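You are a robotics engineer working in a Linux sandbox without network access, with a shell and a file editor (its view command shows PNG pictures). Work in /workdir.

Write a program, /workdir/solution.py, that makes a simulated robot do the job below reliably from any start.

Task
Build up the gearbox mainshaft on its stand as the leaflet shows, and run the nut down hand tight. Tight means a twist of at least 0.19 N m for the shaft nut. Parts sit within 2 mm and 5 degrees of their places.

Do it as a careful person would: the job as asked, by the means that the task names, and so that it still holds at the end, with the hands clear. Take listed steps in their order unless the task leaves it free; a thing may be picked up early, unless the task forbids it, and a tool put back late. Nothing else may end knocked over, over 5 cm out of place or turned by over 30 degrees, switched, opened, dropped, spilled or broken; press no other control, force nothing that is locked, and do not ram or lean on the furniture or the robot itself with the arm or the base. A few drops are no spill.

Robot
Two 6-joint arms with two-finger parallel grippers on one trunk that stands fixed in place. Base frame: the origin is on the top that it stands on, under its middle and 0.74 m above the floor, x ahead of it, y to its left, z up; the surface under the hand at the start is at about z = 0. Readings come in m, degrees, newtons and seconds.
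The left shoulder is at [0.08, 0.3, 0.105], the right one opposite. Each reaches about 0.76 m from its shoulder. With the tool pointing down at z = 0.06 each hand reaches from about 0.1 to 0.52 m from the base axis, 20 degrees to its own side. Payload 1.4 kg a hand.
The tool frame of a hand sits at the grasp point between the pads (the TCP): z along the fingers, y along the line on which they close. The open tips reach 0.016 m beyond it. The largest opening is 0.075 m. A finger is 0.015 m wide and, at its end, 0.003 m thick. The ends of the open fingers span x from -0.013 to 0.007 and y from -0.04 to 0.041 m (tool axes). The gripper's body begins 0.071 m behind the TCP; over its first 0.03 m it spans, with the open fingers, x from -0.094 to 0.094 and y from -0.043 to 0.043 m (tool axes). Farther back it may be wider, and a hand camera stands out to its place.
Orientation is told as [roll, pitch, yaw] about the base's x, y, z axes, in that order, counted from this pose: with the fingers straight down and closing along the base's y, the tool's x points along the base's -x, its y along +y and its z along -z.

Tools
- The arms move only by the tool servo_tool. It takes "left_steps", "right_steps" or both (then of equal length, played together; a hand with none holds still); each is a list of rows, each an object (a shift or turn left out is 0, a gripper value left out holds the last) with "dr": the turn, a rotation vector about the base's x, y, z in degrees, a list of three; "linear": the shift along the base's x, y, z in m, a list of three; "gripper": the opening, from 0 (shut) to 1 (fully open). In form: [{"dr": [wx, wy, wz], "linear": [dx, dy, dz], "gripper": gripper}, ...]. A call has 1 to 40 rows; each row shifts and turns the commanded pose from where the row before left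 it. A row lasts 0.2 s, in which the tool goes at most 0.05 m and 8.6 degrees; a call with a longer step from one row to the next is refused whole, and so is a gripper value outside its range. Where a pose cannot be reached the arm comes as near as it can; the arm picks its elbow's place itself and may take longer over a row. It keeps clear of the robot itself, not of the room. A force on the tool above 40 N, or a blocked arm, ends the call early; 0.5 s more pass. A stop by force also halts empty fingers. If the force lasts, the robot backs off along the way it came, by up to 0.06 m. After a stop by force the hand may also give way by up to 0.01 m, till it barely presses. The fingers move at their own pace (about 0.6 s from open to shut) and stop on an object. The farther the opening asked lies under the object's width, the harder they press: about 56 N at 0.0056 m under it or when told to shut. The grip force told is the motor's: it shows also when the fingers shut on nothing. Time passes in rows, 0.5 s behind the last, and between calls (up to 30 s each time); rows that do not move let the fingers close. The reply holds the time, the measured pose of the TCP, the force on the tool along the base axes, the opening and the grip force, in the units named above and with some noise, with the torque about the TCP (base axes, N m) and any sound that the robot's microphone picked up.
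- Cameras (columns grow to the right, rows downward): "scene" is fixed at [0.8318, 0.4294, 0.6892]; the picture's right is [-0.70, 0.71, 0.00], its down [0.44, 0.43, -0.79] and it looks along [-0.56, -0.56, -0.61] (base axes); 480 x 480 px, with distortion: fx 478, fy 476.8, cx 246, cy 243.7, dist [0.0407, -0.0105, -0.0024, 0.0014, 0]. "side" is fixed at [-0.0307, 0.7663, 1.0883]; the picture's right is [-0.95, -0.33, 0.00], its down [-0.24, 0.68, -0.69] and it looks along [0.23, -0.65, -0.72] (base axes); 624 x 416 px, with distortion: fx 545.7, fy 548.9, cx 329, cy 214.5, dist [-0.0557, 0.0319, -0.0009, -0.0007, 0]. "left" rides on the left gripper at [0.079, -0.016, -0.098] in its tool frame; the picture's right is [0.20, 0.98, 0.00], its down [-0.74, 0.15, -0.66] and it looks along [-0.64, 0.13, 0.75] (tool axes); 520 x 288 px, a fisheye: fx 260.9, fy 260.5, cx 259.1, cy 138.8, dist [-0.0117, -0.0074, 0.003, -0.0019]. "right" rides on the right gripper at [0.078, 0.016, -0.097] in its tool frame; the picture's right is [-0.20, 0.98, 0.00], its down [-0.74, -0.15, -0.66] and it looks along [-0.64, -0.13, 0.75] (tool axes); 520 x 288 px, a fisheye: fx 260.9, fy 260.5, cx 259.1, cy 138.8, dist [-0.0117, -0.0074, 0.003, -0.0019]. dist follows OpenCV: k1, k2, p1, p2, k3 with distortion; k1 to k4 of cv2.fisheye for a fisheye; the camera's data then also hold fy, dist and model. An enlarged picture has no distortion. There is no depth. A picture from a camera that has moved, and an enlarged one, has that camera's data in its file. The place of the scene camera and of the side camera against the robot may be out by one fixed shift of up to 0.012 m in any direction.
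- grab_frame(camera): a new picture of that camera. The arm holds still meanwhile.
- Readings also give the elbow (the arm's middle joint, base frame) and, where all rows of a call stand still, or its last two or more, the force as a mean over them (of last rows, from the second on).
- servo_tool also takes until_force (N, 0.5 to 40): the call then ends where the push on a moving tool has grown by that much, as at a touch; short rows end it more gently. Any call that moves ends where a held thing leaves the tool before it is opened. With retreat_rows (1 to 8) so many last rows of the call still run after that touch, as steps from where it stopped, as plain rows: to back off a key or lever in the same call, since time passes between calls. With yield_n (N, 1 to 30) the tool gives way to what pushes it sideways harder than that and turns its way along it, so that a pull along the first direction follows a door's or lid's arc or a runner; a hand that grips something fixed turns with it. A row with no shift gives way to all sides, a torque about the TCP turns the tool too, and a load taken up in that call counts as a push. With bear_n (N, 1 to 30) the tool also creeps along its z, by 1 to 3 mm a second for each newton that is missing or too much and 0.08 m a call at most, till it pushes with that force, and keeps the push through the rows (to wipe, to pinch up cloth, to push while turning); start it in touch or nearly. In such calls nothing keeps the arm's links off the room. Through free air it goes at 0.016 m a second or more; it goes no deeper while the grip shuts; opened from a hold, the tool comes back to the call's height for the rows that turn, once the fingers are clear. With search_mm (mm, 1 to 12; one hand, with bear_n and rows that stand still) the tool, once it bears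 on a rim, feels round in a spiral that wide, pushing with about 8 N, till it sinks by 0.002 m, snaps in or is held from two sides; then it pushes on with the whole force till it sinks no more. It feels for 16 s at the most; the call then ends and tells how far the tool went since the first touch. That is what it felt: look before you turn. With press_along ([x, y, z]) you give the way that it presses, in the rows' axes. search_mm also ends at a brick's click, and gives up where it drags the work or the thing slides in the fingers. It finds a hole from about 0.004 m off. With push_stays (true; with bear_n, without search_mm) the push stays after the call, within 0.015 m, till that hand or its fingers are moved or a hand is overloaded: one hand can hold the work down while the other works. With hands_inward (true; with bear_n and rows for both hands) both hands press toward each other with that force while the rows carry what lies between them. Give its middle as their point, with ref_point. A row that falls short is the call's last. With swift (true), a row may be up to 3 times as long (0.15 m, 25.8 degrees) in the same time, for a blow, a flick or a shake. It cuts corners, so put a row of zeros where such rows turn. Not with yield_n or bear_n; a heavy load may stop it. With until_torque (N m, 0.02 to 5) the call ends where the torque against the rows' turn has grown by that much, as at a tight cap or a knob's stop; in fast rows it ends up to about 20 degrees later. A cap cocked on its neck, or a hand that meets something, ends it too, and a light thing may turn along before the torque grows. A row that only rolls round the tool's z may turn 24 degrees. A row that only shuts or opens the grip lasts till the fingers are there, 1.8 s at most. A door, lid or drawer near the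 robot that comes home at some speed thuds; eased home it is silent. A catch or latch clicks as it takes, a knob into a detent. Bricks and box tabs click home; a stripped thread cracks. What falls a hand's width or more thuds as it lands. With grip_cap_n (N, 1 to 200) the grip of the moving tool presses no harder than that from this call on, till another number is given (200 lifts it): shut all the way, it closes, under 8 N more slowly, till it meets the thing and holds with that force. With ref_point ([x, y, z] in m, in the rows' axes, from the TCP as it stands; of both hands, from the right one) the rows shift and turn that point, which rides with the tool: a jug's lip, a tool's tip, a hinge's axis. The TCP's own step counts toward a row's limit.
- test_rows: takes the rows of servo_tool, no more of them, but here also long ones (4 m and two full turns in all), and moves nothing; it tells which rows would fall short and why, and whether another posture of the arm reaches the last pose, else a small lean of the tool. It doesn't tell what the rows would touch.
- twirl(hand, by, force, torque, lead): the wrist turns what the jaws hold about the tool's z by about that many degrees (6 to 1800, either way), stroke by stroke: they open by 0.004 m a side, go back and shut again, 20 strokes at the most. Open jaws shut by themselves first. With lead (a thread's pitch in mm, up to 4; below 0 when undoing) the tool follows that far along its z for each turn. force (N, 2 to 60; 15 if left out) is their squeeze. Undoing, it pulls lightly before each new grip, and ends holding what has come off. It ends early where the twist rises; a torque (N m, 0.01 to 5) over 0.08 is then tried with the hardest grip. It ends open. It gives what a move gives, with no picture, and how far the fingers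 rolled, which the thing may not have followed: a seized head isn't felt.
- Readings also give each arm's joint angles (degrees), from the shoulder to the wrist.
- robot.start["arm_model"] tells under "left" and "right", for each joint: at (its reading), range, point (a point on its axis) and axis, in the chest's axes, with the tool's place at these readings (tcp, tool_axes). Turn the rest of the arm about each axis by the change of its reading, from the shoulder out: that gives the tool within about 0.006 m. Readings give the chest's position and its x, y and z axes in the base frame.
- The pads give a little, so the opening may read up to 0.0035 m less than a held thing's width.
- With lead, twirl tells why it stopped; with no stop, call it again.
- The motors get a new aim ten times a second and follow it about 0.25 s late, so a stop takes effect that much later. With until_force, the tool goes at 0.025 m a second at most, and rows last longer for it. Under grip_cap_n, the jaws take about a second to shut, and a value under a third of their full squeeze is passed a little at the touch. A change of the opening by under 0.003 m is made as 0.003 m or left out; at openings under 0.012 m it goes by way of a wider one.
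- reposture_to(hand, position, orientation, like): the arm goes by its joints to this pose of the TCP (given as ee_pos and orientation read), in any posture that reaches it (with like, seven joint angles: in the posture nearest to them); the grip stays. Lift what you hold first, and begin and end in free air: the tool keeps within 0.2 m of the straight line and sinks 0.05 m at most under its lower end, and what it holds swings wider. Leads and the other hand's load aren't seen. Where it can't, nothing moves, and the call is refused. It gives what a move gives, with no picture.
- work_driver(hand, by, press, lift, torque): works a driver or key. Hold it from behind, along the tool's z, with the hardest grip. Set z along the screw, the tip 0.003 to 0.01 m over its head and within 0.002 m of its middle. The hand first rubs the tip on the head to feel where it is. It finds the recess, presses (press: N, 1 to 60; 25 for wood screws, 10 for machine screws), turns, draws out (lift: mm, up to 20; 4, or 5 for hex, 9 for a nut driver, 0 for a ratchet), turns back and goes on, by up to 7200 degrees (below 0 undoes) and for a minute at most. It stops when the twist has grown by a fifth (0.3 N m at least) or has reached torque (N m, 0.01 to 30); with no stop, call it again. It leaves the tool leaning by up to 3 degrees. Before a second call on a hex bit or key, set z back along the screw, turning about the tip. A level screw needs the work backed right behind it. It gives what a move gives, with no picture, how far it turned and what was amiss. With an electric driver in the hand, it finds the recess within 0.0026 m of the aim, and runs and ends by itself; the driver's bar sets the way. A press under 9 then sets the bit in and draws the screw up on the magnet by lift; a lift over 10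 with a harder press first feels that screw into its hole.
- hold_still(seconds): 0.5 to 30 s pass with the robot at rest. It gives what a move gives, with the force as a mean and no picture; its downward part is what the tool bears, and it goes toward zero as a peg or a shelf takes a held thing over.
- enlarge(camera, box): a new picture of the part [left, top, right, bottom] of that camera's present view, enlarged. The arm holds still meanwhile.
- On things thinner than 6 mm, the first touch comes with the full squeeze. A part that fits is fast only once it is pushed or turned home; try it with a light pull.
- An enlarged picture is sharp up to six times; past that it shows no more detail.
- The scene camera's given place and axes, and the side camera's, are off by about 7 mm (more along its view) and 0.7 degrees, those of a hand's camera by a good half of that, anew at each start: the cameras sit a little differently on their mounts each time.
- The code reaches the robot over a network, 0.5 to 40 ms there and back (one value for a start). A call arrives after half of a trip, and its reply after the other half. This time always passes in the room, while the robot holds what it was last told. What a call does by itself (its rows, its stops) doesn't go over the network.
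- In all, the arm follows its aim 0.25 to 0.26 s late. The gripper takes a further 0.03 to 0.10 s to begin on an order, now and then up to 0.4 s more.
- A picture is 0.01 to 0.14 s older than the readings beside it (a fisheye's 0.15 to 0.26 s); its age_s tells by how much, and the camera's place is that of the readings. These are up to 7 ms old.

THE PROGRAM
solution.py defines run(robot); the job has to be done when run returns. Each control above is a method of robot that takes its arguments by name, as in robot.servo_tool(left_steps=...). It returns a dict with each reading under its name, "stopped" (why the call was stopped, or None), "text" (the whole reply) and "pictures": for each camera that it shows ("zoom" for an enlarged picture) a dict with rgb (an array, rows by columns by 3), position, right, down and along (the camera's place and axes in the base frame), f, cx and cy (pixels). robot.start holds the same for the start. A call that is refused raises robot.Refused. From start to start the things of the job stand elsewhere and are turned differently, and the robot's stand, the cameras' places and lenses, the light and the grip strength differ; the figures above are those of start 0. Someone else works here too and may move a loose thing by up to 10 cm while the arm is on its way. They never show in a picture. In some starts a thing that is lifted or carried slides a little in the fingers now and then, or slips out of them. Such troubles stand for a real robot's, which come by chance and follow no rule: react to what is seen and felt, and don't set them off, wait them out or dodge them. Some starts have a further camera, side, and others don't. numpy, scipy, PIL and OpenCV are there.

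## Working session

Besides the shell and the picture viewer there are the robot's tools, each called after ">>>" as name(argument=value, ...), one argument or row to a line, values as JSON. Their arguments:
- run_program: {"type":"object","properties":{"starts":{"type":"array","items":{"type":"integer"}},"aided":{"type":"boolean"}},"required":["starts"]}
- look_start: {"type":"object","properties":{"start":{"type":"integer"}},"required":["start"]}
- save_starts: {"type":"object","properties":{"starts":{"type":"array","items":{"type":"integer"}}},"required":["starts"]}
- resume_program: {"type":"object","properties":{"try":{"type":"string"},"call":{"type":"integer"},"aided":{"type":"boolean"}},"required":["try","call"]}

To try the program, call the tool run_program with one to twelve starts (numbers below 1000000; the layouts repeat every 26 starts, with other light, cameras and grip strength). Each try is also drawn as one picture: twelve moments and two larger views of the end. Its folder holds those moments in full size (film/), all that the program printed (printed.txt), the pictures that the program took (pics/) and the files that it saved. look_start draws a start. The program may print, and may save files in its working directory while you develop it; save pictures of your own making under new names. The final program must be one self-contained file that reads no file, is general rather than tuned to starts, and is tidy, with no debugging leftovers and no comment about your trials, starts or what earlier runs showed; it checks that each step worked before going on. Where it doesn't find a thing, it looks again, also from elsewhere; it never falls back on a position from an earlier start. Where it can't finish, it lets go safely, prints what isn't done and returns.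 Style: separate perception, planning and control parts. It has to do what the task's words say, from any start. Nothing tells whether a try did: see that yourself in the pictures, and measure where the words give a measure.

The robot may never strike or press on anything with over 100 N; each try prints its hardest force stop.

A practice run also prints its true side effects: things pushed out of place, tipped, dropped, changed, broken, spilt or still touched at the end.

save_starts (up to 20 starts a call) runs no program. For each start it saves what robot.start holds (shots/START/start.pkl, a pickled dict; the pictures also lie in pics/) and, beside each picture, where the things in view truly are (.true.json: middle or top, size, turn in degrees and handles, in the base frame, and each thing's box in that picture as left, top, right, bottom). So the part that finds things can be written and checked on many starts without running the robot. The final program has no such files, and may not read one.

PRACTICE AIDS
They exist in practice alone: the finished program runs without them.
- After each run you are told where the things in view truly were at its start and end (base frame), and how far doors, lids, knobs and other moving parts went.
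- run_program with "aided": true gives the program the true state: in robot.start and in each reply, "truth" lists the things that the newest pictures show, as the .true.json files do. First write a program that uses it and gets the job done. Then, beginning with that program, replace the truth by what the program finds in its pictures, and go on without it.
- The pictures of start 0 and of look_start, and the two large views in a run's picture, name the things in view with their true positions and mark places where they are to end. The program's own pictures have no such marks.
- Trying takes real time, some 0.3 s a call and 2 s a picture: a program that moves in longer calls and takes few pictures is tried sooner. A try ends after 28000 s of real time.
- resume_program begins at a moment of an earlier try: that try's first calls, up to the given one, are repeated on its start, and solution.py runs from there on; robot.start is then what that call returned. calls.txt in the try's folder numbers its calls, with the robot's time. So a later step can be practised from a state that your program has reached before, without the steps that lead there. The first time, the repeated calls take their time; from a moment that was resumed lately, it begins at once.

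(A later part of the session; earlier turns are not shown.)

```bash
cd /workdir && ls && wc -l src/* && cat build.py && cat src/a_head.py src/b_kin.py
```

```text
build.py
bundle.py
common.py
e1.py
e2.py
e3.py
explib.py
fake.py
kin.py
lib.py
mont.py
partfit0.pkl
partfit1.pkl
parts0.py
pics
runs
selfb.pkl
selfx.pkl
selfxy.pkl
shots
solution.py
src
standfit.pkl
standobs.pkl
standpar.pkl
stands.pkl
start0
sv.py
t1.py
t10.py
t11.py
t12.py
t13.py
t14.py
t15.py
t16.py
t17.py
t18.py
t19.py
t2.py
t20.py
t21.py
t22.py
t23.py
t24.py
t25.py
t26.py
t27.py
t28.py
t29.py
t3.py
t30.py
t31.py
t32.py
t33.py
t34.py
t35.py
t36.py
t37.py
t38.py
t39.py
t4.py
t40.py
t41.py
t42.py
t43.py
t5.py
t6.py
t7.py
t8.py
t9.py
v
x
   110 src/a_head.py
   116 src/b_kin.py
   256 src/c_shape.py
   198 src/d_view.py
    63 src/e_calib.py
   172 src/f_find.py
   134 src/g_eyes.py
   120 src/h_room.py
   350 src/i_plan.py
   196 src/j_arm.py
   147 src/k_job.py
   105 src/l_carry.py
   188 src/m_fit.py
   132 src/n_nut.py
  2287 total
"""build.py [extra.py ...] [RUN:CALL]: src/*.py (+ experiments, + a checkpoint) -> solution.py"""
import glob,sys,pickle,base64,zlib
files=sorted(glob.glob('/workdir/src/*.py'))+[a for a in sys.argv[1:] if ':' not in a]
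text='\n\n\n'.join(open(f).read().strip('\n') for f in files)+'\n'
cp=[a for a in sys.argv[1:] if ':' in a]
if cp:
    run,n=cp[0].split(':'); C=pickle.load(open(f'/workdir/runs/{run}/cp.pkl','rb'))
    if not n or int(n) not in C: print({k:pickle.loads(v)['tag'] for k,v in C.items()}); sys.exit()
    text+='CP=%r\n'%base64.b64encode(zlib.compress(C[int(n)])).decode()
elif len(sys.argv)>1: text+='CP=None\n'
open('/workdir/solution.py','w').write(text)
compile(text,'solution.py','exec'); print(len(text.splitlines()),'lines')
import os,dis,builtins,types,re,tempfile
os.chdir(tempfile.mkdtemp()); G={}; code=compile(text,'solution.py','exec'); exec(code,G)
def walk(c):
    for i in dis.get_instructions(c):
        if i.opname=='LOAD_GLOBAL' and i.argval not in G and not hasattr(builtins,i.argval): print('UNDEFINED',i.argval,c.co_name)
    for k in c.co_consts:
        if isinstance(k,types.CodeType): walk(k)
walk(code)
known=set(re.findall(r'def (\w+)',text))|set(re.findall(r'\.(\w+)(?:, [\w.]+)* (?:[-+]?=)',text))|set(re.findall(r'self\.(\w+)(?=[^\n]* = )',text))|set(re.findall(r'^    (\w+)(?:, \w+)*(?::| =)',text,re.M))|{'BORDER'}
for n in sorted(set(re.findall(r'(?:self|arm|bench|planner|eyes|part|kind)\.(\w+)',text))-known): print('UNKNOWN ATTR',n)
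"""Build up the gearbox mainshaft on its stand and run the nut down hand tight."""
import copy
import itertools
from dataclasses import dataclass, replace
from functools import cached_property, lru_cache

import cv2
import numpy as np
from scipy.optimize import linear_sum_assignment
from scipy.spatial import ConvexHull
from scipy.spatial.transform import Rotation

MM = 0.001
DEG = np.pi / 180
UP = np.array([0.0, 0.0, 1.0])
HANDS = ("left", "right")


class Trouble(Exception):
    """A step did not work, and may be tried again."""


class Changed(Exception):
    """Things are not where they were when a step was planned."""


class Hopeless(Exception):
    """The job cannot go on."""


# ======================================================================================
# Geometry
# ======================================================================================
def unit(v):
    v = np.asarray(v, float)
    return v / np.maximum(np.linalg.norm(v, axis=-1, keepdims=True), 1e-12)


def turn(vector):
    """The rotation matrix of a rotation vector."""
    return Rotation.from_rotvec(vector).as_matrix()


def turn_vector(matrix):
    return Rotation.from_matrix(matrix).as_rotvec()


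def swing(a, b):
    """The shortest rotation vector that takes direction a to direction b."""
    axis = np.cross(a, b)
    return unit(axis) * np.arctan2(np.linalg.norm(axis), np.dot(a, b))


def wrap(angle, period=2 * np.pi):
    return (angle + period / 2) % period - period / 2


def heading(angle):
    return np.array([np.cos(angle), np.sin(angle), 0.0])


class Pose:
    """A rigid placement: rotation R, then shift p."""

    def __init__(self, p=(0, 0, 0), R=None):
        self.p = np.array(p, float)
        self.R = np.eye(3) if R is None else np.array(R, float)

    def __matmul__(self, other):
        return Pose(self.p + self.R @ other.p, self.R @ other.R)

    def __call__(self, points):
        return np.asarray(points, float) @ self.R.T + self.p

    @property
    def inv(self):
        return Pose(-self.R.T @ self.p, self.R.T)

    @property
    def axis(self):
        return self.R[:, 2]

    @property
    def yaw(self):
        return np.arctan2(self.R[1, 0] - self.R[0, 1], self.R[0, 0] + self.R[1, 1])

    def moved(self, step):
        """Shifted by step[:3] and turned about its own origin by step[3:], in the outer axes."""
        return Pose(self.p + step[:3], turn(step[3:]) @ self.R)

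    def shifted(self, shift):
        return Pose(self.p + shift, self.R)

    def spun(self, angle):
        """Turned about its own z."""
        return Pose(self.p, self.R @ turn(UP * angle))

    def minus(self, other):
        """The step that moves other onto this pose."""
        return np.r_[self.p - other.p, turn_vector(self.R @ other.R.T)]


def spread(shift, angle):
    """The covariance of a pose from its standard deviations in mm and degrees, one or three of each."""
    return np.diag(np.r_[np.ones(3) * shift * MM, np.ones(3) * angle * DEG] ** 2)


def turned_spread(covariance, R):
    both = np.kron(np.eye(2), R)
    return both @ covariance @ both.T
# ======================================================================================
# The robot's build
# ======================================================================================
JOINT_RANGE = np.array([[-148, 173], [-88, 118], [2, 175], [-88, 88], [2, 178], [-118, 118]]) * DEG
JOINT_AXES = (2, 1, 1, 1, 0, 1)
JOINT_STEPS = np.array([[0.06, -0.3, 0.105], [0.02, 0, 0], [0, 0, 0.264], [-0.06, 0, 0.245], [0, 0, 0.074], [0, 0, 0]])
TOOL_ON_WRIST = Pose([0.044, 0.1663, 0], [[1, 0, 0], [0, 0, 1], [0, -1, 0]])
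FINGERS_DOWN = np.diag([-1.0, 1.0, -1.0])
MIRROR = {"right": np.ones(3), "left": np.array([1.0, -1.0, 1.0])}
FULL_OPENING = 0.075
FINGER_BALLS = 14


def link_frames(hand, joints):
    """Origins (..., 7, 3) and axes (..., 7, 3, 3) of the six links and the tool."""
    joints = np.asarray(joints, float)
    R, p = np.broadcast_to(np.eye(3), joints.shape[:-1] + (3, 3)), 0
    origins, axes = [], []
    for k, (axis, step) in enumerate(zip(JOINT_AXES, JOINT_STEPS)):
        p = p + R @ step
        i, j = (axis + 1) % 3, (axis + 2) % 3
        local = np.zeros(R.shape)
        local[..., axis, axis] = 1
        local[..., i, i] = local[..., j, j] = np.cos(joints[..., k])
        local[..., j, i] = np.sin(joints[..., k])
        local[..., i, j] = -local[..., j, i]
        R = R @ local
        origins.append(p)
        axes.append(R)
    flip = MIRROR[hand]
    return (np.stack(origins + [p + R @ TOOL_ON_WRIST.p], -2) * flip,
            np.stack(axes + [R @ TOOL_ON_WRIST.R], -3) * np.outer(flip, flip))


def forward(hand, joints):
    origins, axes = link_frames(hand, joints)
    return Pose(origins[6], axes[6])


def inverse(hand, tool):
    """The joint angles for a tool pose, or None beyond the arm's length."""
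    flip = MIRROR[hand]
    wrist = Pose(tool.p * flip, tool.R * np.outer(flip, flip)) @ TOOL_ON_WRIST.inv
    reach = wrist.p - JOINT_STEPS[0]
    waist = np.arctan2(reach[1], reach[0])
    Q = turn(-waist * UP) @ wrist.R
    pitch = np.arctan2(Q[0, 1], Q[2, 1])
    x = np.hypot(reach[0], reach[1]) - JOINT_STEPS[1, 0] - JOINT_STEPS[4, 2] * np.sin(pitch)
    z = reach[2] - JOINT_STEPS[4, 2] * np.cos(pitch)
    upper, lower = np.linalg.norm(JOINT_STEPS[2:4], axis=1)
    cosine = (x * x + z * z - upper ** 2 - lower ** 2) / (2 * upper * lower)
    if abs(cosine) > 1:
        return None
    bend = np.arccos(cosine)
    shoulder = np.arctan2(x, z) - np.arctan2(lower * np.sin(bend), upper + lower * cosine)
    elbow = bend - np.arctan2(JOINT_STEPS[3, 0], JOINT_STEPS[3, 2])
    return np.array([waist, shoulder, elbow, wrap(pitch - shoulder - elbow), np.arccos(np.clip(Q[1, 1], -1, 1)),
                     np.arctan2(Q[1, 0], -Q[1, 2])])


def joint_room(joints):
    """How far the joints are from their stops, and the elbow from being stretched."""
    if joints is None:
        return -np.pi
    return min((joints - JOINT_RANGE[:, 0]).min(), (JOINT_RANGE[:, 1] - joints).min(), joints[2] - 30 * DEG)


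def tool_jacobian(hand, joints):
    origins, axes = link_frames(hand, joints)
    spin = np.array([axes[k][:, axis] * MIRROR[hand][axis] for k, axis in enumerate(JOINT_AXES)]) * MIRROR[hand][1]
    return np.hstack([np.cross(spin, origins[6] - origins[:6]), spin]).T


def arm_base(hand):
    return JOINT_STEPS[0] * MIRROR[hand] * (1, 1, 0)


def bearing(hand, point):
    way = point - arm_base(hand)
    return np.arctan2(way[1], way[0])


def attitude(facing, lean):
    """Tool axes with level jaws, the fingers leaning from straight down toward the facing direction."""
    return turn(UP * facing) @ turn([0, -lean, 0]) @ FINGERS_DOWN


def facing_of(tool):
    return np.arctan2(-tool.R[0, 1], tool.R[1, 1])


def camera_mount(hand):
    """Where the hand's camera should sit, in the tool's axes."""
    s = MIRROR[hand][1]
    axes = np.array([[-s * 0.2030, 0.9792, 0], [-0.7378, -s * 0.1530, -0.6574], [-0.6438, -s * 0.1335, 0.7535]]).T
    return Pose([0.0786, s * 0.01635, -0.0985], Rotation.from_matrix(axes).as_matrix())


def body_balls(hand, opening, load=()):
    """Balls (link, x, y, z, radius) that enclose an arm, its hand and what the hand holds."""
    side, half = MIRROR[hand][1], opening / 2 / MM
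    finger = [(2, 2, 10, 5), (-4, 2, 9, 5), (-4, 3, -2, 10), (-12, 6, -20, 17), (-8, 11, -46, 17), (-38, 9, -44, 18), (-70, 9, -56, 19)]
    balls = [(6, x, s * (half + y), z, r) for x, y, z, r in finger for s in (1, -1)]
    balls += [(6, x, y, -88, 25) for x in (-24, -66) for y in (-24, 24)]
    balls += [(6, -44, 0, -130, 42), (6, 87, 17 * side, -111, 22), (6, 55, 13 * side, -120, 13), (6, 25, 9 * side, -124, 13)]
    balls += [(4, 0, 0, 0, 44), (3, -60, 0, 74, 46), (3, -10, 0, 10, 50)]
    balls += [(2, -60, 0, z, 38) for z in (60, 120, 180)] + [(2, 0, 0, 0, 56)] + [(1, 0, 0, z, 42) for z in (130, 200)]
    return np.vstack([np.array(balls, float) * (1, MM, MM, MM, MM)] + [(6, *ball) for ball in load])


def place_balls(hand, joints, balls):
    origins, axes = link_frames(hand, joints)
    link = balls[:, 0].astype(int)
    return origins[..., link, :] + np.einsum("...kij,kj->...ki", axes[..., link, :, :], balls[:, 1:4])
```

```bash
cd /workdir && cat src/h_room.py src/i_plan.py
```

```text
# ======================================================================================
# Planning: the room and the ways through it
# ======================================================================================
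class Room:
    """Obstacles: upright cylinders (x, y, radius, top), balls (x, y, z, radius) and convex blocks (planes)."""

    def __init__(self, cylinders=(), balls=(), blocks=()):
        self.cylinders, self.balls, self.blocks = np.reshape(cylinders, (-1, 4)), np.reshape(balls, (-1, 4)), list(blocks)

    def distance(self, points):
        """From each point to the nearest obstacle, the bench aside."""
        p = points[..., None, :]
        aside = np.hypot(p[..., 0] - self.cylinders[:, 0], p[..., 1] - self.cylinders[:, 1]) - self.cylinders[:, 2]
        above = p[..., 2] - self.cylinders[:, 3]
        found = [np.hypot(np.maximum(aside, 0), np.maximum(above, 0)) + np.minimum(np.maximum(aside, above), 0),
                 np.linalg.norm(p - self.balls[:, :3], axis=-1) - self.balls[:, 3]]
        found += [(points @ planes[:, :3].T - planes[:, 3]).max(-1, keepdims=True) for planes in self.blocks]
        return np.concatenate(found, -1).min(-1, initial=1.0)

    def gaps(self, hand, joints, balls):
        """The gap between each ball of an arm and the room, for each set of joint angles."""
        points = place_balls(hand, joints, balls)
        return np.minimum(self.distance(points), points[..., 2] + 0.012 * (np.arange(len(balls)) < FINGER_BALLS)) - balls[:, 4]


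def box_distance(points, middle, half, rounding):
    """From points to a box with rounded edges; the box is given in mm."""
    outside = abs(points - np.array(middle) * MM) - np.array(half) * MM
    return np.linalg.norm(np.maximum(outside, 0), axis=-1) + np.minimum(outside.max(-1), 0) - rounding * MM


def trunk_distance(points):
    """From points to the arms' feet and to the mast between them, with the berth that the robot gives them."""
    x, y, z = np.moveaxis(points, -1, 0)
    return np.min([box_distance(np.stack([x, abs(y), z], -1), (59, 298, 24), (15, 81, 21), 30), box_distance(points, (0, 0, 0), (0, 0, 35), 56),
                   np.hypot((x - 0.043 + 0.395 * z) * 0.93, y) - 0.021], 0)


def self_gap(hand, joints, opening, load=()):
    """How much nearer the robot would let the hand come to its trunk and to its own arm, for each set of joint angles."""
    finger = [(4, 2, 5.4, 2.3), (-10.7, 0.4, 1, 6.4), (6.5, 7.7, -12.5, 0.2), (1.7, 12, -41, 7), (-4, 15, -66, 13.6), (-33, 4, -29, 11), (-71, 9, -67, 26)]
    side = MIRROR[hand][1]
    balls = [(6, x, s * (opening / 2 / MM + y), z, r) for x, y, z, r in finger for s in (1, -1)]
    balls += [(6, x, y, z, r) for x, z, r in ((-13, -80, 17), (-85, -103, 32)) for y in (-31, 31)]
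    balls = np.array(balls + [(6, -43, 0, -152, 52), (6, 80, 19.5 * side, -128, 19.4), (6, 69, 13 * side, -106, 11)]) * (1, MM, MM, MM, MM)
    balls = np.vstack([balls] + [(6, *ball) for ball in load])
    points, (origins, axes) = place_balls(hand, joints, balls), link_frames(hand, joints)
    waist, upper_arm = ((points - origins[..., None, k, :]) @ axes[..., k, :, :] for k in (0, 1))
    return (np.min([trunk_distance(points), box_distance(waist, (12, 0, 0), (16, 45, 27), 3.5),
                    box_distance(upper_arm, (13, 0, 127), (0, 1.6, 132), 36.3)], 0) - balls[:, 4]).min(-1)


MAST = [(-0.3 * z + 0.004, 0, z, 0.036) for z in np.arange(0.16, 0.6, 0.03)] + [(-0.12, 0, 0.67, 0.08)]


def block(pose, planes):
    """Planes (normal, offset) given in a thing's axes, in the base frame."""
    planes = np.array(planes, float)
    normals = planes[:, :3] @ pose.R.T
    return np.c_[normals, planes[:, 3] + normals @ pose.p]


def between(a, b, step=2 * DEG):
    return a + np.linspace(0, 1, int(np.abs(b - a).max() / step) + 2)[:, None] * (b - a)


def find_way(hand, start, goal, gap, margin, rng, tries=400):
    """Joint-space waypoints from start to goal; gap(joints) stays over the margin, or near the ends over what it is there."""
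    ends = np.array([start, goal])
    end_points, end_gaps = link_frames(hand, ends)[0][:, 6], gap(ends)

    def free(a, b):
        path = between(a, b)
        away = np.linalg.norm(link_frames(hand, path)[0][:, None, 6] - end_points, axis=-1)
        return (gap(path) >= np.minimum(margin, (end_gaps - 1.5 * MM + 0.25 * away).min(1))).all()

    def length(way):
        origins = link_frames(hand, np.array(way))[0][:, 6]
        return np.linalg.norm(np.diff(origins, axis=0), axis=1).sum() + 0.08 * np.abs(np.diff(way, axis=0)).max(1).sum()

    def raised(joints):
        tool = forward(hand, joints)
        inward = -heading(joints[0] * MIRROR[hand][1])
        for rise, back, lean in itertools.product((0.03, 0.06, 0.11, 0.17, 0.22), (0, 0.05, 0.11, -0.06), (0, 25 * DEG)):
            q = inverse(hand, tool.moved(np.r_[UP * rise + inward * back, np.cross(UP, inward) * lean]))
            if joint_room(q) > 3 * DEG:
                yield q

    if free(start, goal):
        return [start, goal]
    outs, ins = ([end] + [q for q in raised(end) if free(end, q)] for end in ends)
    for a, b in sorted(itertools.product(outs, ins), key=lambda pair: length([start, *pair, goal]))[:250]:
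        if free(a, b):
            return shortened([start, a, b, goal], free)
    trees = [[(q, [end, q]) for q in nodes] for end, nodes in zip(ends, (outs, ins))]
    for _ in range(tries):
        azimuth = rng.uniform(*np.sort(ends[:, 0]) + (-0.5, 0.5)) * MIRROR[hand][1]
        q = inverse(hand, Pose(arm_base(hand) + heading(azimuth) * rng.uniform(0.13, 0.42) + UP * rng.uniform(0.07, 0.3),
                               attitude(azimuth + rng.uniform(-1, 1), rng.uniform(0, 50 * DEG))))
        if joint_room(q) < 3 * DEG or gap(q) < margin:
            continue
        links = []
        for tree in trees:
            near = sorted(tree, key=lambda node: np.abs(node[0] - q).sum())[:4]
            links.append(next((way + [q] for node, way in near if free(node, q)), None))
            if links[-1]:
                tree.append((q, links[-1]))
        if all(links):
            return shortened(links[0] + links[1][::-1], free)
    return None


def shortened(way, free):
    kept, k = [way[0]], 0
    while k < len(way) - 1:
        k = next((j for j in range(len(way) - 1, k + 1, -1) if free(way[k], way[j])), k + 1)
        kept.append(way[k])
    return kept


# ======================================================================================
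# Planning: what is on the bench, and how to take each part and bring it to the shaft
# ======================================================================================
TIP_DROP = 16.5 * MM
PAD_MIDDLE = 8.5 * MM
JOINT_SPARE = 5 * DEG
LIFT = 35 * MM
RELAY_COST = 2.0
SWEEP_SPARE = 6 * DEG
LEAFLET_PLANES = [(1, 0, 0, 0.21), (-1, 0, 0, 0.21), (0, 1, 0, 0.1), (0, 0, 1, 0.267), (0, -0.875, 0.484, 0.0844)]
UNSEEN_BACK = np.array([(-0.875, 0, 0.484, -0.32), (0, 0, 1, 0.267)])


def slab(x, y, top):
    return [(1, 0, 0, x), (-1, 0, 0, x), (0, 1, 0, y), (0, -1, 0, y), (0, 0, 1, top)]


class Part:
    """What is known of a part: the pose of its underside on the bench and how far that may be off, or its level on the shaft."""

    def __init__(self, kind):
        self.kind, self.fitted, self.failed = kind, False, []
        self.pose = self.doubt = self.level = self.last_place = None

    def lies_at(self, pose, doubt):
        self.pose, self.doubt, self.last_place, self.level = pose, doubt, pose.p, None

    def lose(self):
        self.pose = self.level = None


class Bench:
    """All that is known of the things."""

    def __init__(self, calibration):
        self.calibration = calibration
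        self.parts = {kind: Part(kind) for kind in KINDS}
        self.leaflet = self.board = None
        self.stack, self.stand_found, self.unseen = STAND, False, SHAFT_TOP
        self.spline_votes = 0.0

    @property
    def stand(self):
        return self.calibration.stand()

    def loose(self):
        return [part for part in self.parts.values() if part.pose is not None]

    def unfitted(self):
        return [kind for kind, part in self.parts.items() if not part.fitted]

    def explains(self, place):
        """Whether a round spot at this place belongs to a part that is known to lie there."""
        return any(np.linalg.norm((part.pose.p - place)[:2]) < part.kind.shape.radius + 0.012 for part in self.loose())

    def fit(self, part):
        part.fitted, part.level = True, part.kind.seat
        self.stack = self.stack + part.kind.shape.smooth.placed(part.kind.seat / MM)

    def blockers(self):
        """What may stand between a camera and a loose part."""
        posts = [(PEDESTAL, Pose(place)) for place in (arm_base("left"), arm_base("right"), np.zeros(3))]
        return [(self.stack, self.stand)] + posts + [(LEAFLET, self.leaflet)] * bool(self.leaflet)

    def rest(self, kind, place):
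        """How high a part's underside lies at this place."""
        if self.board is None:
            return kind.rest
        x, y, _ = abs(self.board.inv(place))
        return RIB_TOP if x < 0.125 and y < 0.025 else 0.01 if abs(self.stand.inv(place)[:2]).max() < 0.06 else 0.0

    def back_wall(self):
        """The wall runs along one side of the stand's plate, behind the leaflet and all parts."""
        way = heading(self.stand.yaw + np.round((self.leaflet.yaw + np.pi / 2 - self.stand.yaw) / (np.pi / 2)) * np.pi / 2)
        things = [self.leaflet((x, 0.09, 0)) @ way for x in (-0.21, 0.21)] + [part.pose.p @ way + 0.05 for part in self.loose()]
        return np.array([np.r_[-way, -max(things)]])

    def room(self, balls=(), without=None, shaft=True):
        x, y, _ = self.stand.p
        cylinders = [(*part.pose.p[:2], part.kind.shape.radius, part.pose.p[2] + part.kind.height) for part in self.loose() if part is not without]
        blocks = [block(self.leaflet, LEAFLET_PLANES), self.back_wall()] if self.leaflet else [UNSEEN_BACK]
        if self.stand_found:
            cylinders += [(x, y, 0.036, 0.033)]
            blocks.append(block(self.stand, slab(0.06, 0.06, 0.015)))
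        if self.stand_found and shaft:
            cylinders += [(x, y, 0.019, 0.05), (x, y, 0.012, SHAFT_TOP)]
            cylinders += [(x, y, kind.shape.radius, part.level + kind.height) for kind, part in self.parts.items() if part.level]
        if self.unseen:
            blocks.append(np.array([(0, 0, 1, self.unseen)]))
        if self.board:
            blocks += [block(self.board, slab(0.125, 0.033, 0.008)), block(self.board, slab(0.12, 0.008, RIB_TOP))]
        return Room(cylinders, np.vstack([MAST, np.reshape(balls, (-1, 4))]), blocks)


def other_hand(hand):
    return HANDS[hand == "left"]


def raised_pose(hand, inward, reach=0.2, height=0.21, lean=25, swerve=0):
    """A tool pose over the bench, so many degrees inward of straight ahead of the arm's base."""
    side = -MIRROR[hand][1] * DEG
    return Pose(arm_base(hand) + heading(-inward * side) * reach + UP * height, attitude(-(inward + swerve) * side, lean * DEG))


LOOKOUTS = [(inward, *rest) for inward in range(-100, 121, 20) for rest in (
    (0.2, 0.21, 25), (0.33, 0.2, 25), (0.3, 0.15, 5), (0.18, 0.11, 5), (0.2, 0.11, 0, 70), (0.2, 0.11, 0, -70))]
BENCH_CELLS = np.array(list(itertools.product(np.arange(0.03, 0.72, 0.03), np.arange(-0.66, 0.67, 0.03), [0.018])))


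def oversight(view, places, blockers):
    """How well a view shows parts at these places, from 0 to 1."""
    distance = np.linalg.norm(places - view.camera().p, axis=1)
    free = ~covered(view, places, blockers, 0.01) & view.inside(view.project(places), 0.035 * view.focal[0] / distance[:, None])
    return free * np.clip((0.56 - distance) / 0.25, 0, 0.95)


def tip_height(kind, place):
    """How far over a part's underside the fingertips take it; under it only where it is raised off the bench."""
    return kind.tips if place[2] > 0.012 else max(kind.tips, 0.3 * MM)


def grasp_pose(kind, place, facing, lean):
    """The tool pose that takes a part whose underside is at this place."""
    return Pose(place + UP * (tip_height(kind, place) + TIP_DROP) - heading(facing) * PAD_MIDDLE * np.sin(lean), attitude(facing, lean))


def grasp_opening(kind):
    return min(2 * kind.shape.radius + 0.016, FULL_OPENING)


def stretch(hand, place):
    """The cost of working far from an arm's base, where it is least steady."""
    return 8 * max(0, np.linalg.norm(place - arm_base(hand)) - 0.36)


def load_balls(kind, hold):
    """Balls in the tool's axes that roughly fill a held part."""
    size = max(kind.height / 2 + 2 * MM, kind.shape.radius / 3)
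    rim = max(kind.shape.radius - size + 2 * MM, 0)
    return np.c_[hold([polar(rim * (k < 6), k * np.pi / 3, kind.height / 2) for k in range(7)]), np.full(7, size)]


def on_shaft(tool, hold, stand, height, spin=0.0):
    """The tool pose near this one that puts the held part on the shaft's axis, its underside at this height."""
    R = turn(stand.axis * spin) @ turn(swing(tool.R @ hold.axis, stand.axis)) @ tool.R
    return Pose(stand(UP * height) - R @ hold.p, R)


def lowest_height(hold):
    """How far down the shaft a held part can be brought before the gripper's body meets the shaft's end."""
    cosine = -hold.axis[2]
    return SHAFT_TOP + 3 * MM - (66 * MM + hold.p[2] - 7 * MM * np.sqrt(1 - cosine ** 2)) / cosine


def view_pose(hand, target, distance, elevation, facing, off_axis=28 * DEG):
    """The tool pose from which the camera sees the target so far from the line of the fingers."""
    R = attitude(facing, np.pi / 2 - elevation - off_axis)
    eye = target - distance * (heading(facing) * np.cos(elevation) - UP * np.sin(elevation))
    return Pose(eye - R @ camera_mount(hand).p, R)


@dataclass
class Grasp:
    hand: str
    facing: float
    lean: float
    cost: float


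@dataclass
class Sweep:
    """The ways that a hand faces at the beginning and at the end of a stroke on the nut."""
    hand: str
    first: float
    last: float
    lean: float
    cost: float


def cheapest(options):
    return min(filter(None, options), key=lambda option: option.cost, default=None)


class Planner:
    """Chooses hands, grasps and ways."""
    LEANS = np.arange(0, 41, 5) * DEG
    RELAY_LEANS = np.arange(-25, 36, 5) * DEG

    def __init__(self, bench, arms):
        self.bench, self.arms, self.rng = bench, arms, np.random.default_rng(0)
        self.parking = {hand: raised_pose(hand, 0) for hand in HANDS}

    def choose_parking(self):
        """Each arm waits on its outer side, as far as the wall allows."""
        for hand in HANDS:
            poses = [raised_pose(hand, inward, reach) for inward, reach in ((-55, 0.24), (-80, 0.22), (-100, 0.2), (-20, 0.2))]
            self.parking[hand] = self.first_free(hand, poses, 0.035) or self.parking[hand]

    def room(self, hand, parked=True, **options):
        """The room of one arm, with the other arm in it: parked, or where it is now."""
        other = other_hand(hand)
        balls = body_balls(other, FULL_OPENING)
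        joints = inverse(other, self.parking[other] if parked else self.arms[other].pose)
        shoulder = (*arm_base(other)[:2], 0.115, 0.06)
        return self.bench.room(np.vstack([np.c_[place_balls(other, joints, balls), balls[:, 4]], shoulder]), **options)

    def spare(self, hand, poses):
        """How far the joints stay from their stops at these poses."""
        return min(joint_room(self.bench.calibration.joints(hand, pose)) for pose in poses)

    def gaps(self, hand, poses, room, opening=FULL_OPENING):
        """The least gaps of the fingers, of the rest of the arm, and to the robot itself at these poses; None if one is out of reach."""
        true, read = [inverse(hand, pose) for pose in poses], [self.bench.calibration.joints(hand, pose) for pose in poses]
        if any(q is None for q in true) or min(map(joint_room, read)) < JOINT_SPARE:
            return None
        gaps = room.gaps(hand, np.array(true), body_balls(hand, opening))
        return gaps[:, :FINGER_BALLS].min(), gaps[:, FINGER_BALLS:].min(), self_gap(hand, np.array(true + read), opening).min()

    def first_free(self, hand, poses, margin=0.025):
        room = self.room(hand)
        return next((pose for pose in poses if min(self.gaps(hand, [pose], room) or [0]) > margin), None)

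    def lookouts(self):
        """The free poses from which a hand's camera can overlook the bench."""
        rooms = {hand: self.room(hand) for hand in HANDS}
        poses = [(hand, raised_pose(hand, *lookout)) for hand in HANDS for lookout in LOOKOUTS]
        return [(hand, pose) for hand, pose in poses if min(self.gaps(hand, [pose], rooms[hand]) or [0]) > 0.025]

    def viewpoint(self, hand, target, swerve, distances):
        """A free pose from which the hand's camera sees the target, so far round from the side of the arm's base."""
        return self.first_free(hand, (view_pose(hand, target, distance, elevation * DEG, bearing(hand, target) + swerve * share, 32 * DEG)
                                      for share in (1, 0.5) for distance in distances for elevation in (35, 25, 45)), 0.035)

    def way(self, hand, goal, load=()):
        """Joint angles to be read along a free way to the goal."""
        arm, room = self.arms[hand], self.room(hand, False)
        balls, end = body_balls(hand, arm.width, load), inverse(hand, goal)

        def gap(joints):
            return np.minimum(room.gaps(hand, joints, balls).min(-1), self_gap(hand, joints, arm.width, load))

        for margin in (0.03, 0.018, 0.01):
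            way = None if end is None else find_way(hand, inverse(hand, arm.pose), end, gap, margin, self.rng)
            way = way and [self.bench.calibration.joints(hand, forward(hand, q)) for q in way[1:]]
            if way and min(map(joint_room, way)) > -DEG:
                return way
        raise Trouble(f"the {hand} arm finds no free way")

    def grasp(self, hand, part, place, lean):
        """The best way for a hand that leans so to take or set down a part at this place, or None."""
        kind, room, options = part.kind, self.room(hand, without=part), []
        swerves = np.arange(-100, 101, 10) * DEG
        if kind is NUT and part.pose and np.allclose(part.pose.p, place):
            swerves = wrap(part.pose.yaw + NUT_FLATS - bearing(hand, place), 60 * DEG) + np.arange(-120, 121, 60) * DEG
        for swerve in sorted(swerves, key=abs):
            facing = bearing(hand, place) + swerve
            askew = abs(wrap(facing - self.bench.board.yaw, np.pi)) if place[2] > 0.012 and self.bench.board else 0
            cost = 0.3 * swerve ** 2 + 1.5 * askew ** 2 + stretch(hand, place)
            cost += sum(np.exp(-(wrap(facing - failed.facing) ** 2 + 4 * (lean - failed.lean) ** 2) / 0.1) for failed in part.failed if failed.hand == hand)
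            if askew > 50 * DEG or any(option.cost < cost for option in options):
                continue
            tool = grasp_pose(kind, place, facing, lean)
            poses = [tool.shifted(-tool.axis * back) for back in (0, 0.025, 0.06)] + [tool.shifted(UP * LIFT)]
            gaps = self.gaps(hand, poses, room, grasp_opening(kind))
            if gaps and gaps[0] > -2 * MM and gaps[1] > 4 * MM and gaps[2] > 2 * MM:
                cost += 2 * max(0, 1 - gaps[0] / 0.008) ** 2 + 3 * max(0, 1 - gaps[1] / 0.025) ** 2 + 12 * max(0, 1 - gaps[2] / 0.018) ** 2
                options.append(Grasp(hand, facing, lean, cost + 2 * max(0, 1 - self.spare(hand, poses) / (15 * DEG)) ** 2))
        return cheapest(options)

    def shaft_cost(self, hand, kind, lean, facings, room):
        """The cost of working on the shaft facing these ways, or None if the hand cannot."""
        stand = self.bench.stand.p
        poses = [grasp_pose(kind, stand + UP * z, facing, lean) for z in (max(kind.seat, 0.06), SHAFT_TOP + 0.015) for facing in facings]
        gaps = self.gaps(hand, poses, room)
        if not gaps or min(gaps) < 0.012:
            return None
        liked = 35 if kind is WASHER else 30 if kind.seat < 0.07 else 20 if kind is NUT else 25
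        return (3 * max(0, 1 - gaps[1] / 0.035) ** 2 + 3 * max(0, 1 - self.spare(hand, poses) / (18 * DEG)) ** 2
                + stretch(hand, stand) + ((lean / DEG - liked) / 15) ** 2)

    def approach(self, hand, kind, lean):
        """The best side from which a hand that leans so brings a part down the shaft, or None."""
        room, options = self.room(hand, shaft=False), []
        turns = {HUB: np.array([-35, 35]) * DEG, SLEEVE: np.array([-15, 15]) * DEG}.get(kind, np.zeros(1))
        for swerve in np.arange(-60, 61, 10) * DEG:
            facing = bearing(hand, self.bench.stand.p) + swerve
            cost = self.shaft_cost(hand, kind, lean, facing + turns, room)
            options.append(cost is not None and Grasp(hand, facing, lean, cost + 0.3 * swerve ** 2))
        return cheapest(options)

    def sweep(self, hand, lean):
        """The best strokes with which a hand that leans so turns the nut, or None."""
        room, options = self.room(hand, shaft=False), []
        for swerve, span in itertools.product(np.arange(-43, 41, 10) * DEG, (120 * DEG, 60 * DEG)):
            facings = bearing(hand, self.bench.stand.p) + swerve + np.array([span / 2 + SWEEP_SPARE, 0, -span / 2])
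            cost = self.shaft_cost(hand, NUT, lean, facings, room)
            options.append(cost is not None and Sweep(hand, facings[1] + span / 2, facings[1] - span / 2, lean, cost + 0.3 * swerve ** 2 + 1.5 * (span < 2)))
        return cheapest(options)

    def best_at_shaft(self, kind):
        """The best approach or sweep of either hand for a part that is on the shaft."""
        best = cheapest(self.at_shaft(hand, kind, lean) for hand in HANDS for lean in self.LEANS)
        if best is None:
            raise Hopeless("the shaft is out of reach")
        return best

    def at_shaft(self, hand, kind, lean):
        return self.sweep(hand, lean) if kind is NUT else self.approach(hand, kind, lean)

    def resting_places(self, part, toward):
        """Free places on the bench for a part, those near these points first."""
        places = BENCH_CELLS[(BENCH_CELLS[:, 0] > 0.14) & (abs(BENCH_CELLS[:, 1]) < 0.34)] * (1, 1, 0)
        room = self.bench.room(without=part)
        gaps = np.min([trunk_distance(places)] + [room.distance(places + UP * z) for z in (0.003, 0.06)], 0) - part.kind.shape.radius
        cost = sum(12 * np.abs(np.linalg.norm(places - point, axis=1) - 0.28) ** 1.5 for point in toward) + 3 * np.maximum(0, 1 - gaps / 0.05) ** 2
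        return [place for k in np.argsort(cost) if gaps[k] > 0.018 for place in [places[k]]][:12]

    def resting_place(self, hand, part, lean):
        """Where the hand can set a part down, and the way it faces there: where it lay, if it can."""
        for place in [part.last_place] + self.resting_places(part, [arm_base(hand)]):
            grasp = self.grasp(hand, part, place, lean)
            if grasp and self.bench.room(without=part).distance(place + UP * 0.02) > part.kind.shape.radius * (place[2] < 0.012):
                return place, grasp.facing
        raise Trouble(f"there is no place for the {part.kind.name}")

    def fetching(self, part):
        """The grasp that takes a loose part, and where to set it down, facing which way, if it has to be taken anew to be fitted."""
        kind = part.kind
        fitting = {(hand, lean): self.at_shaft(hand, kind, lean) for hand in HANDS for lean in self.LEANS}

        def direct(place, hands):
            grasps = [self.grasp(hand, part, place, lean) for (hand, lean), fit in fitting.items() if fit and hand in hands]
            return cheapest(replace(grasp, cost=grasp.cost + fitting[grasp.hand, grasp.lean].cost) for grasp in grasps if grasp)

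        best, plan = direct(part.pose.p, HANDS), (None, None)
        if best is None or (best.cost > RELAY_COST + 1.5 and not kind.rest):
            for hand in HANDS:
                takes = filter(None, (self.grasp(hand, part, part.pose.p, lean) for lean in self.RELAY_LEANS))
                takes = sorted((replace(take, cost=take.cost + (take.lean / DEG - 20) ** 2 / 900) for take in takes), key=lambda take: take.cost)[:3]
                for second_hand in {hand for (hand, _), fit in fitting.items() if fit and takes}:
                    for place in self.resting_places(part, [arm_base(hand), arm_base(second_hand)])[:6]:
                        second = direct(place, [second_hand])
                        for take in takes if second else []:
                            put = self.grasp(hand, part, place, take.lean)
                            cost = put and take.cost + put.cost + second.cost + RELAY_COST
                            if put and (best is None or cost < best.cost):
                                best, plan = replace(take, cost=cost), (place, put.facing)
        if best is None:
            raise Trouble(f"the {kind.name} cannot be reached")
        return best, *plan
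```

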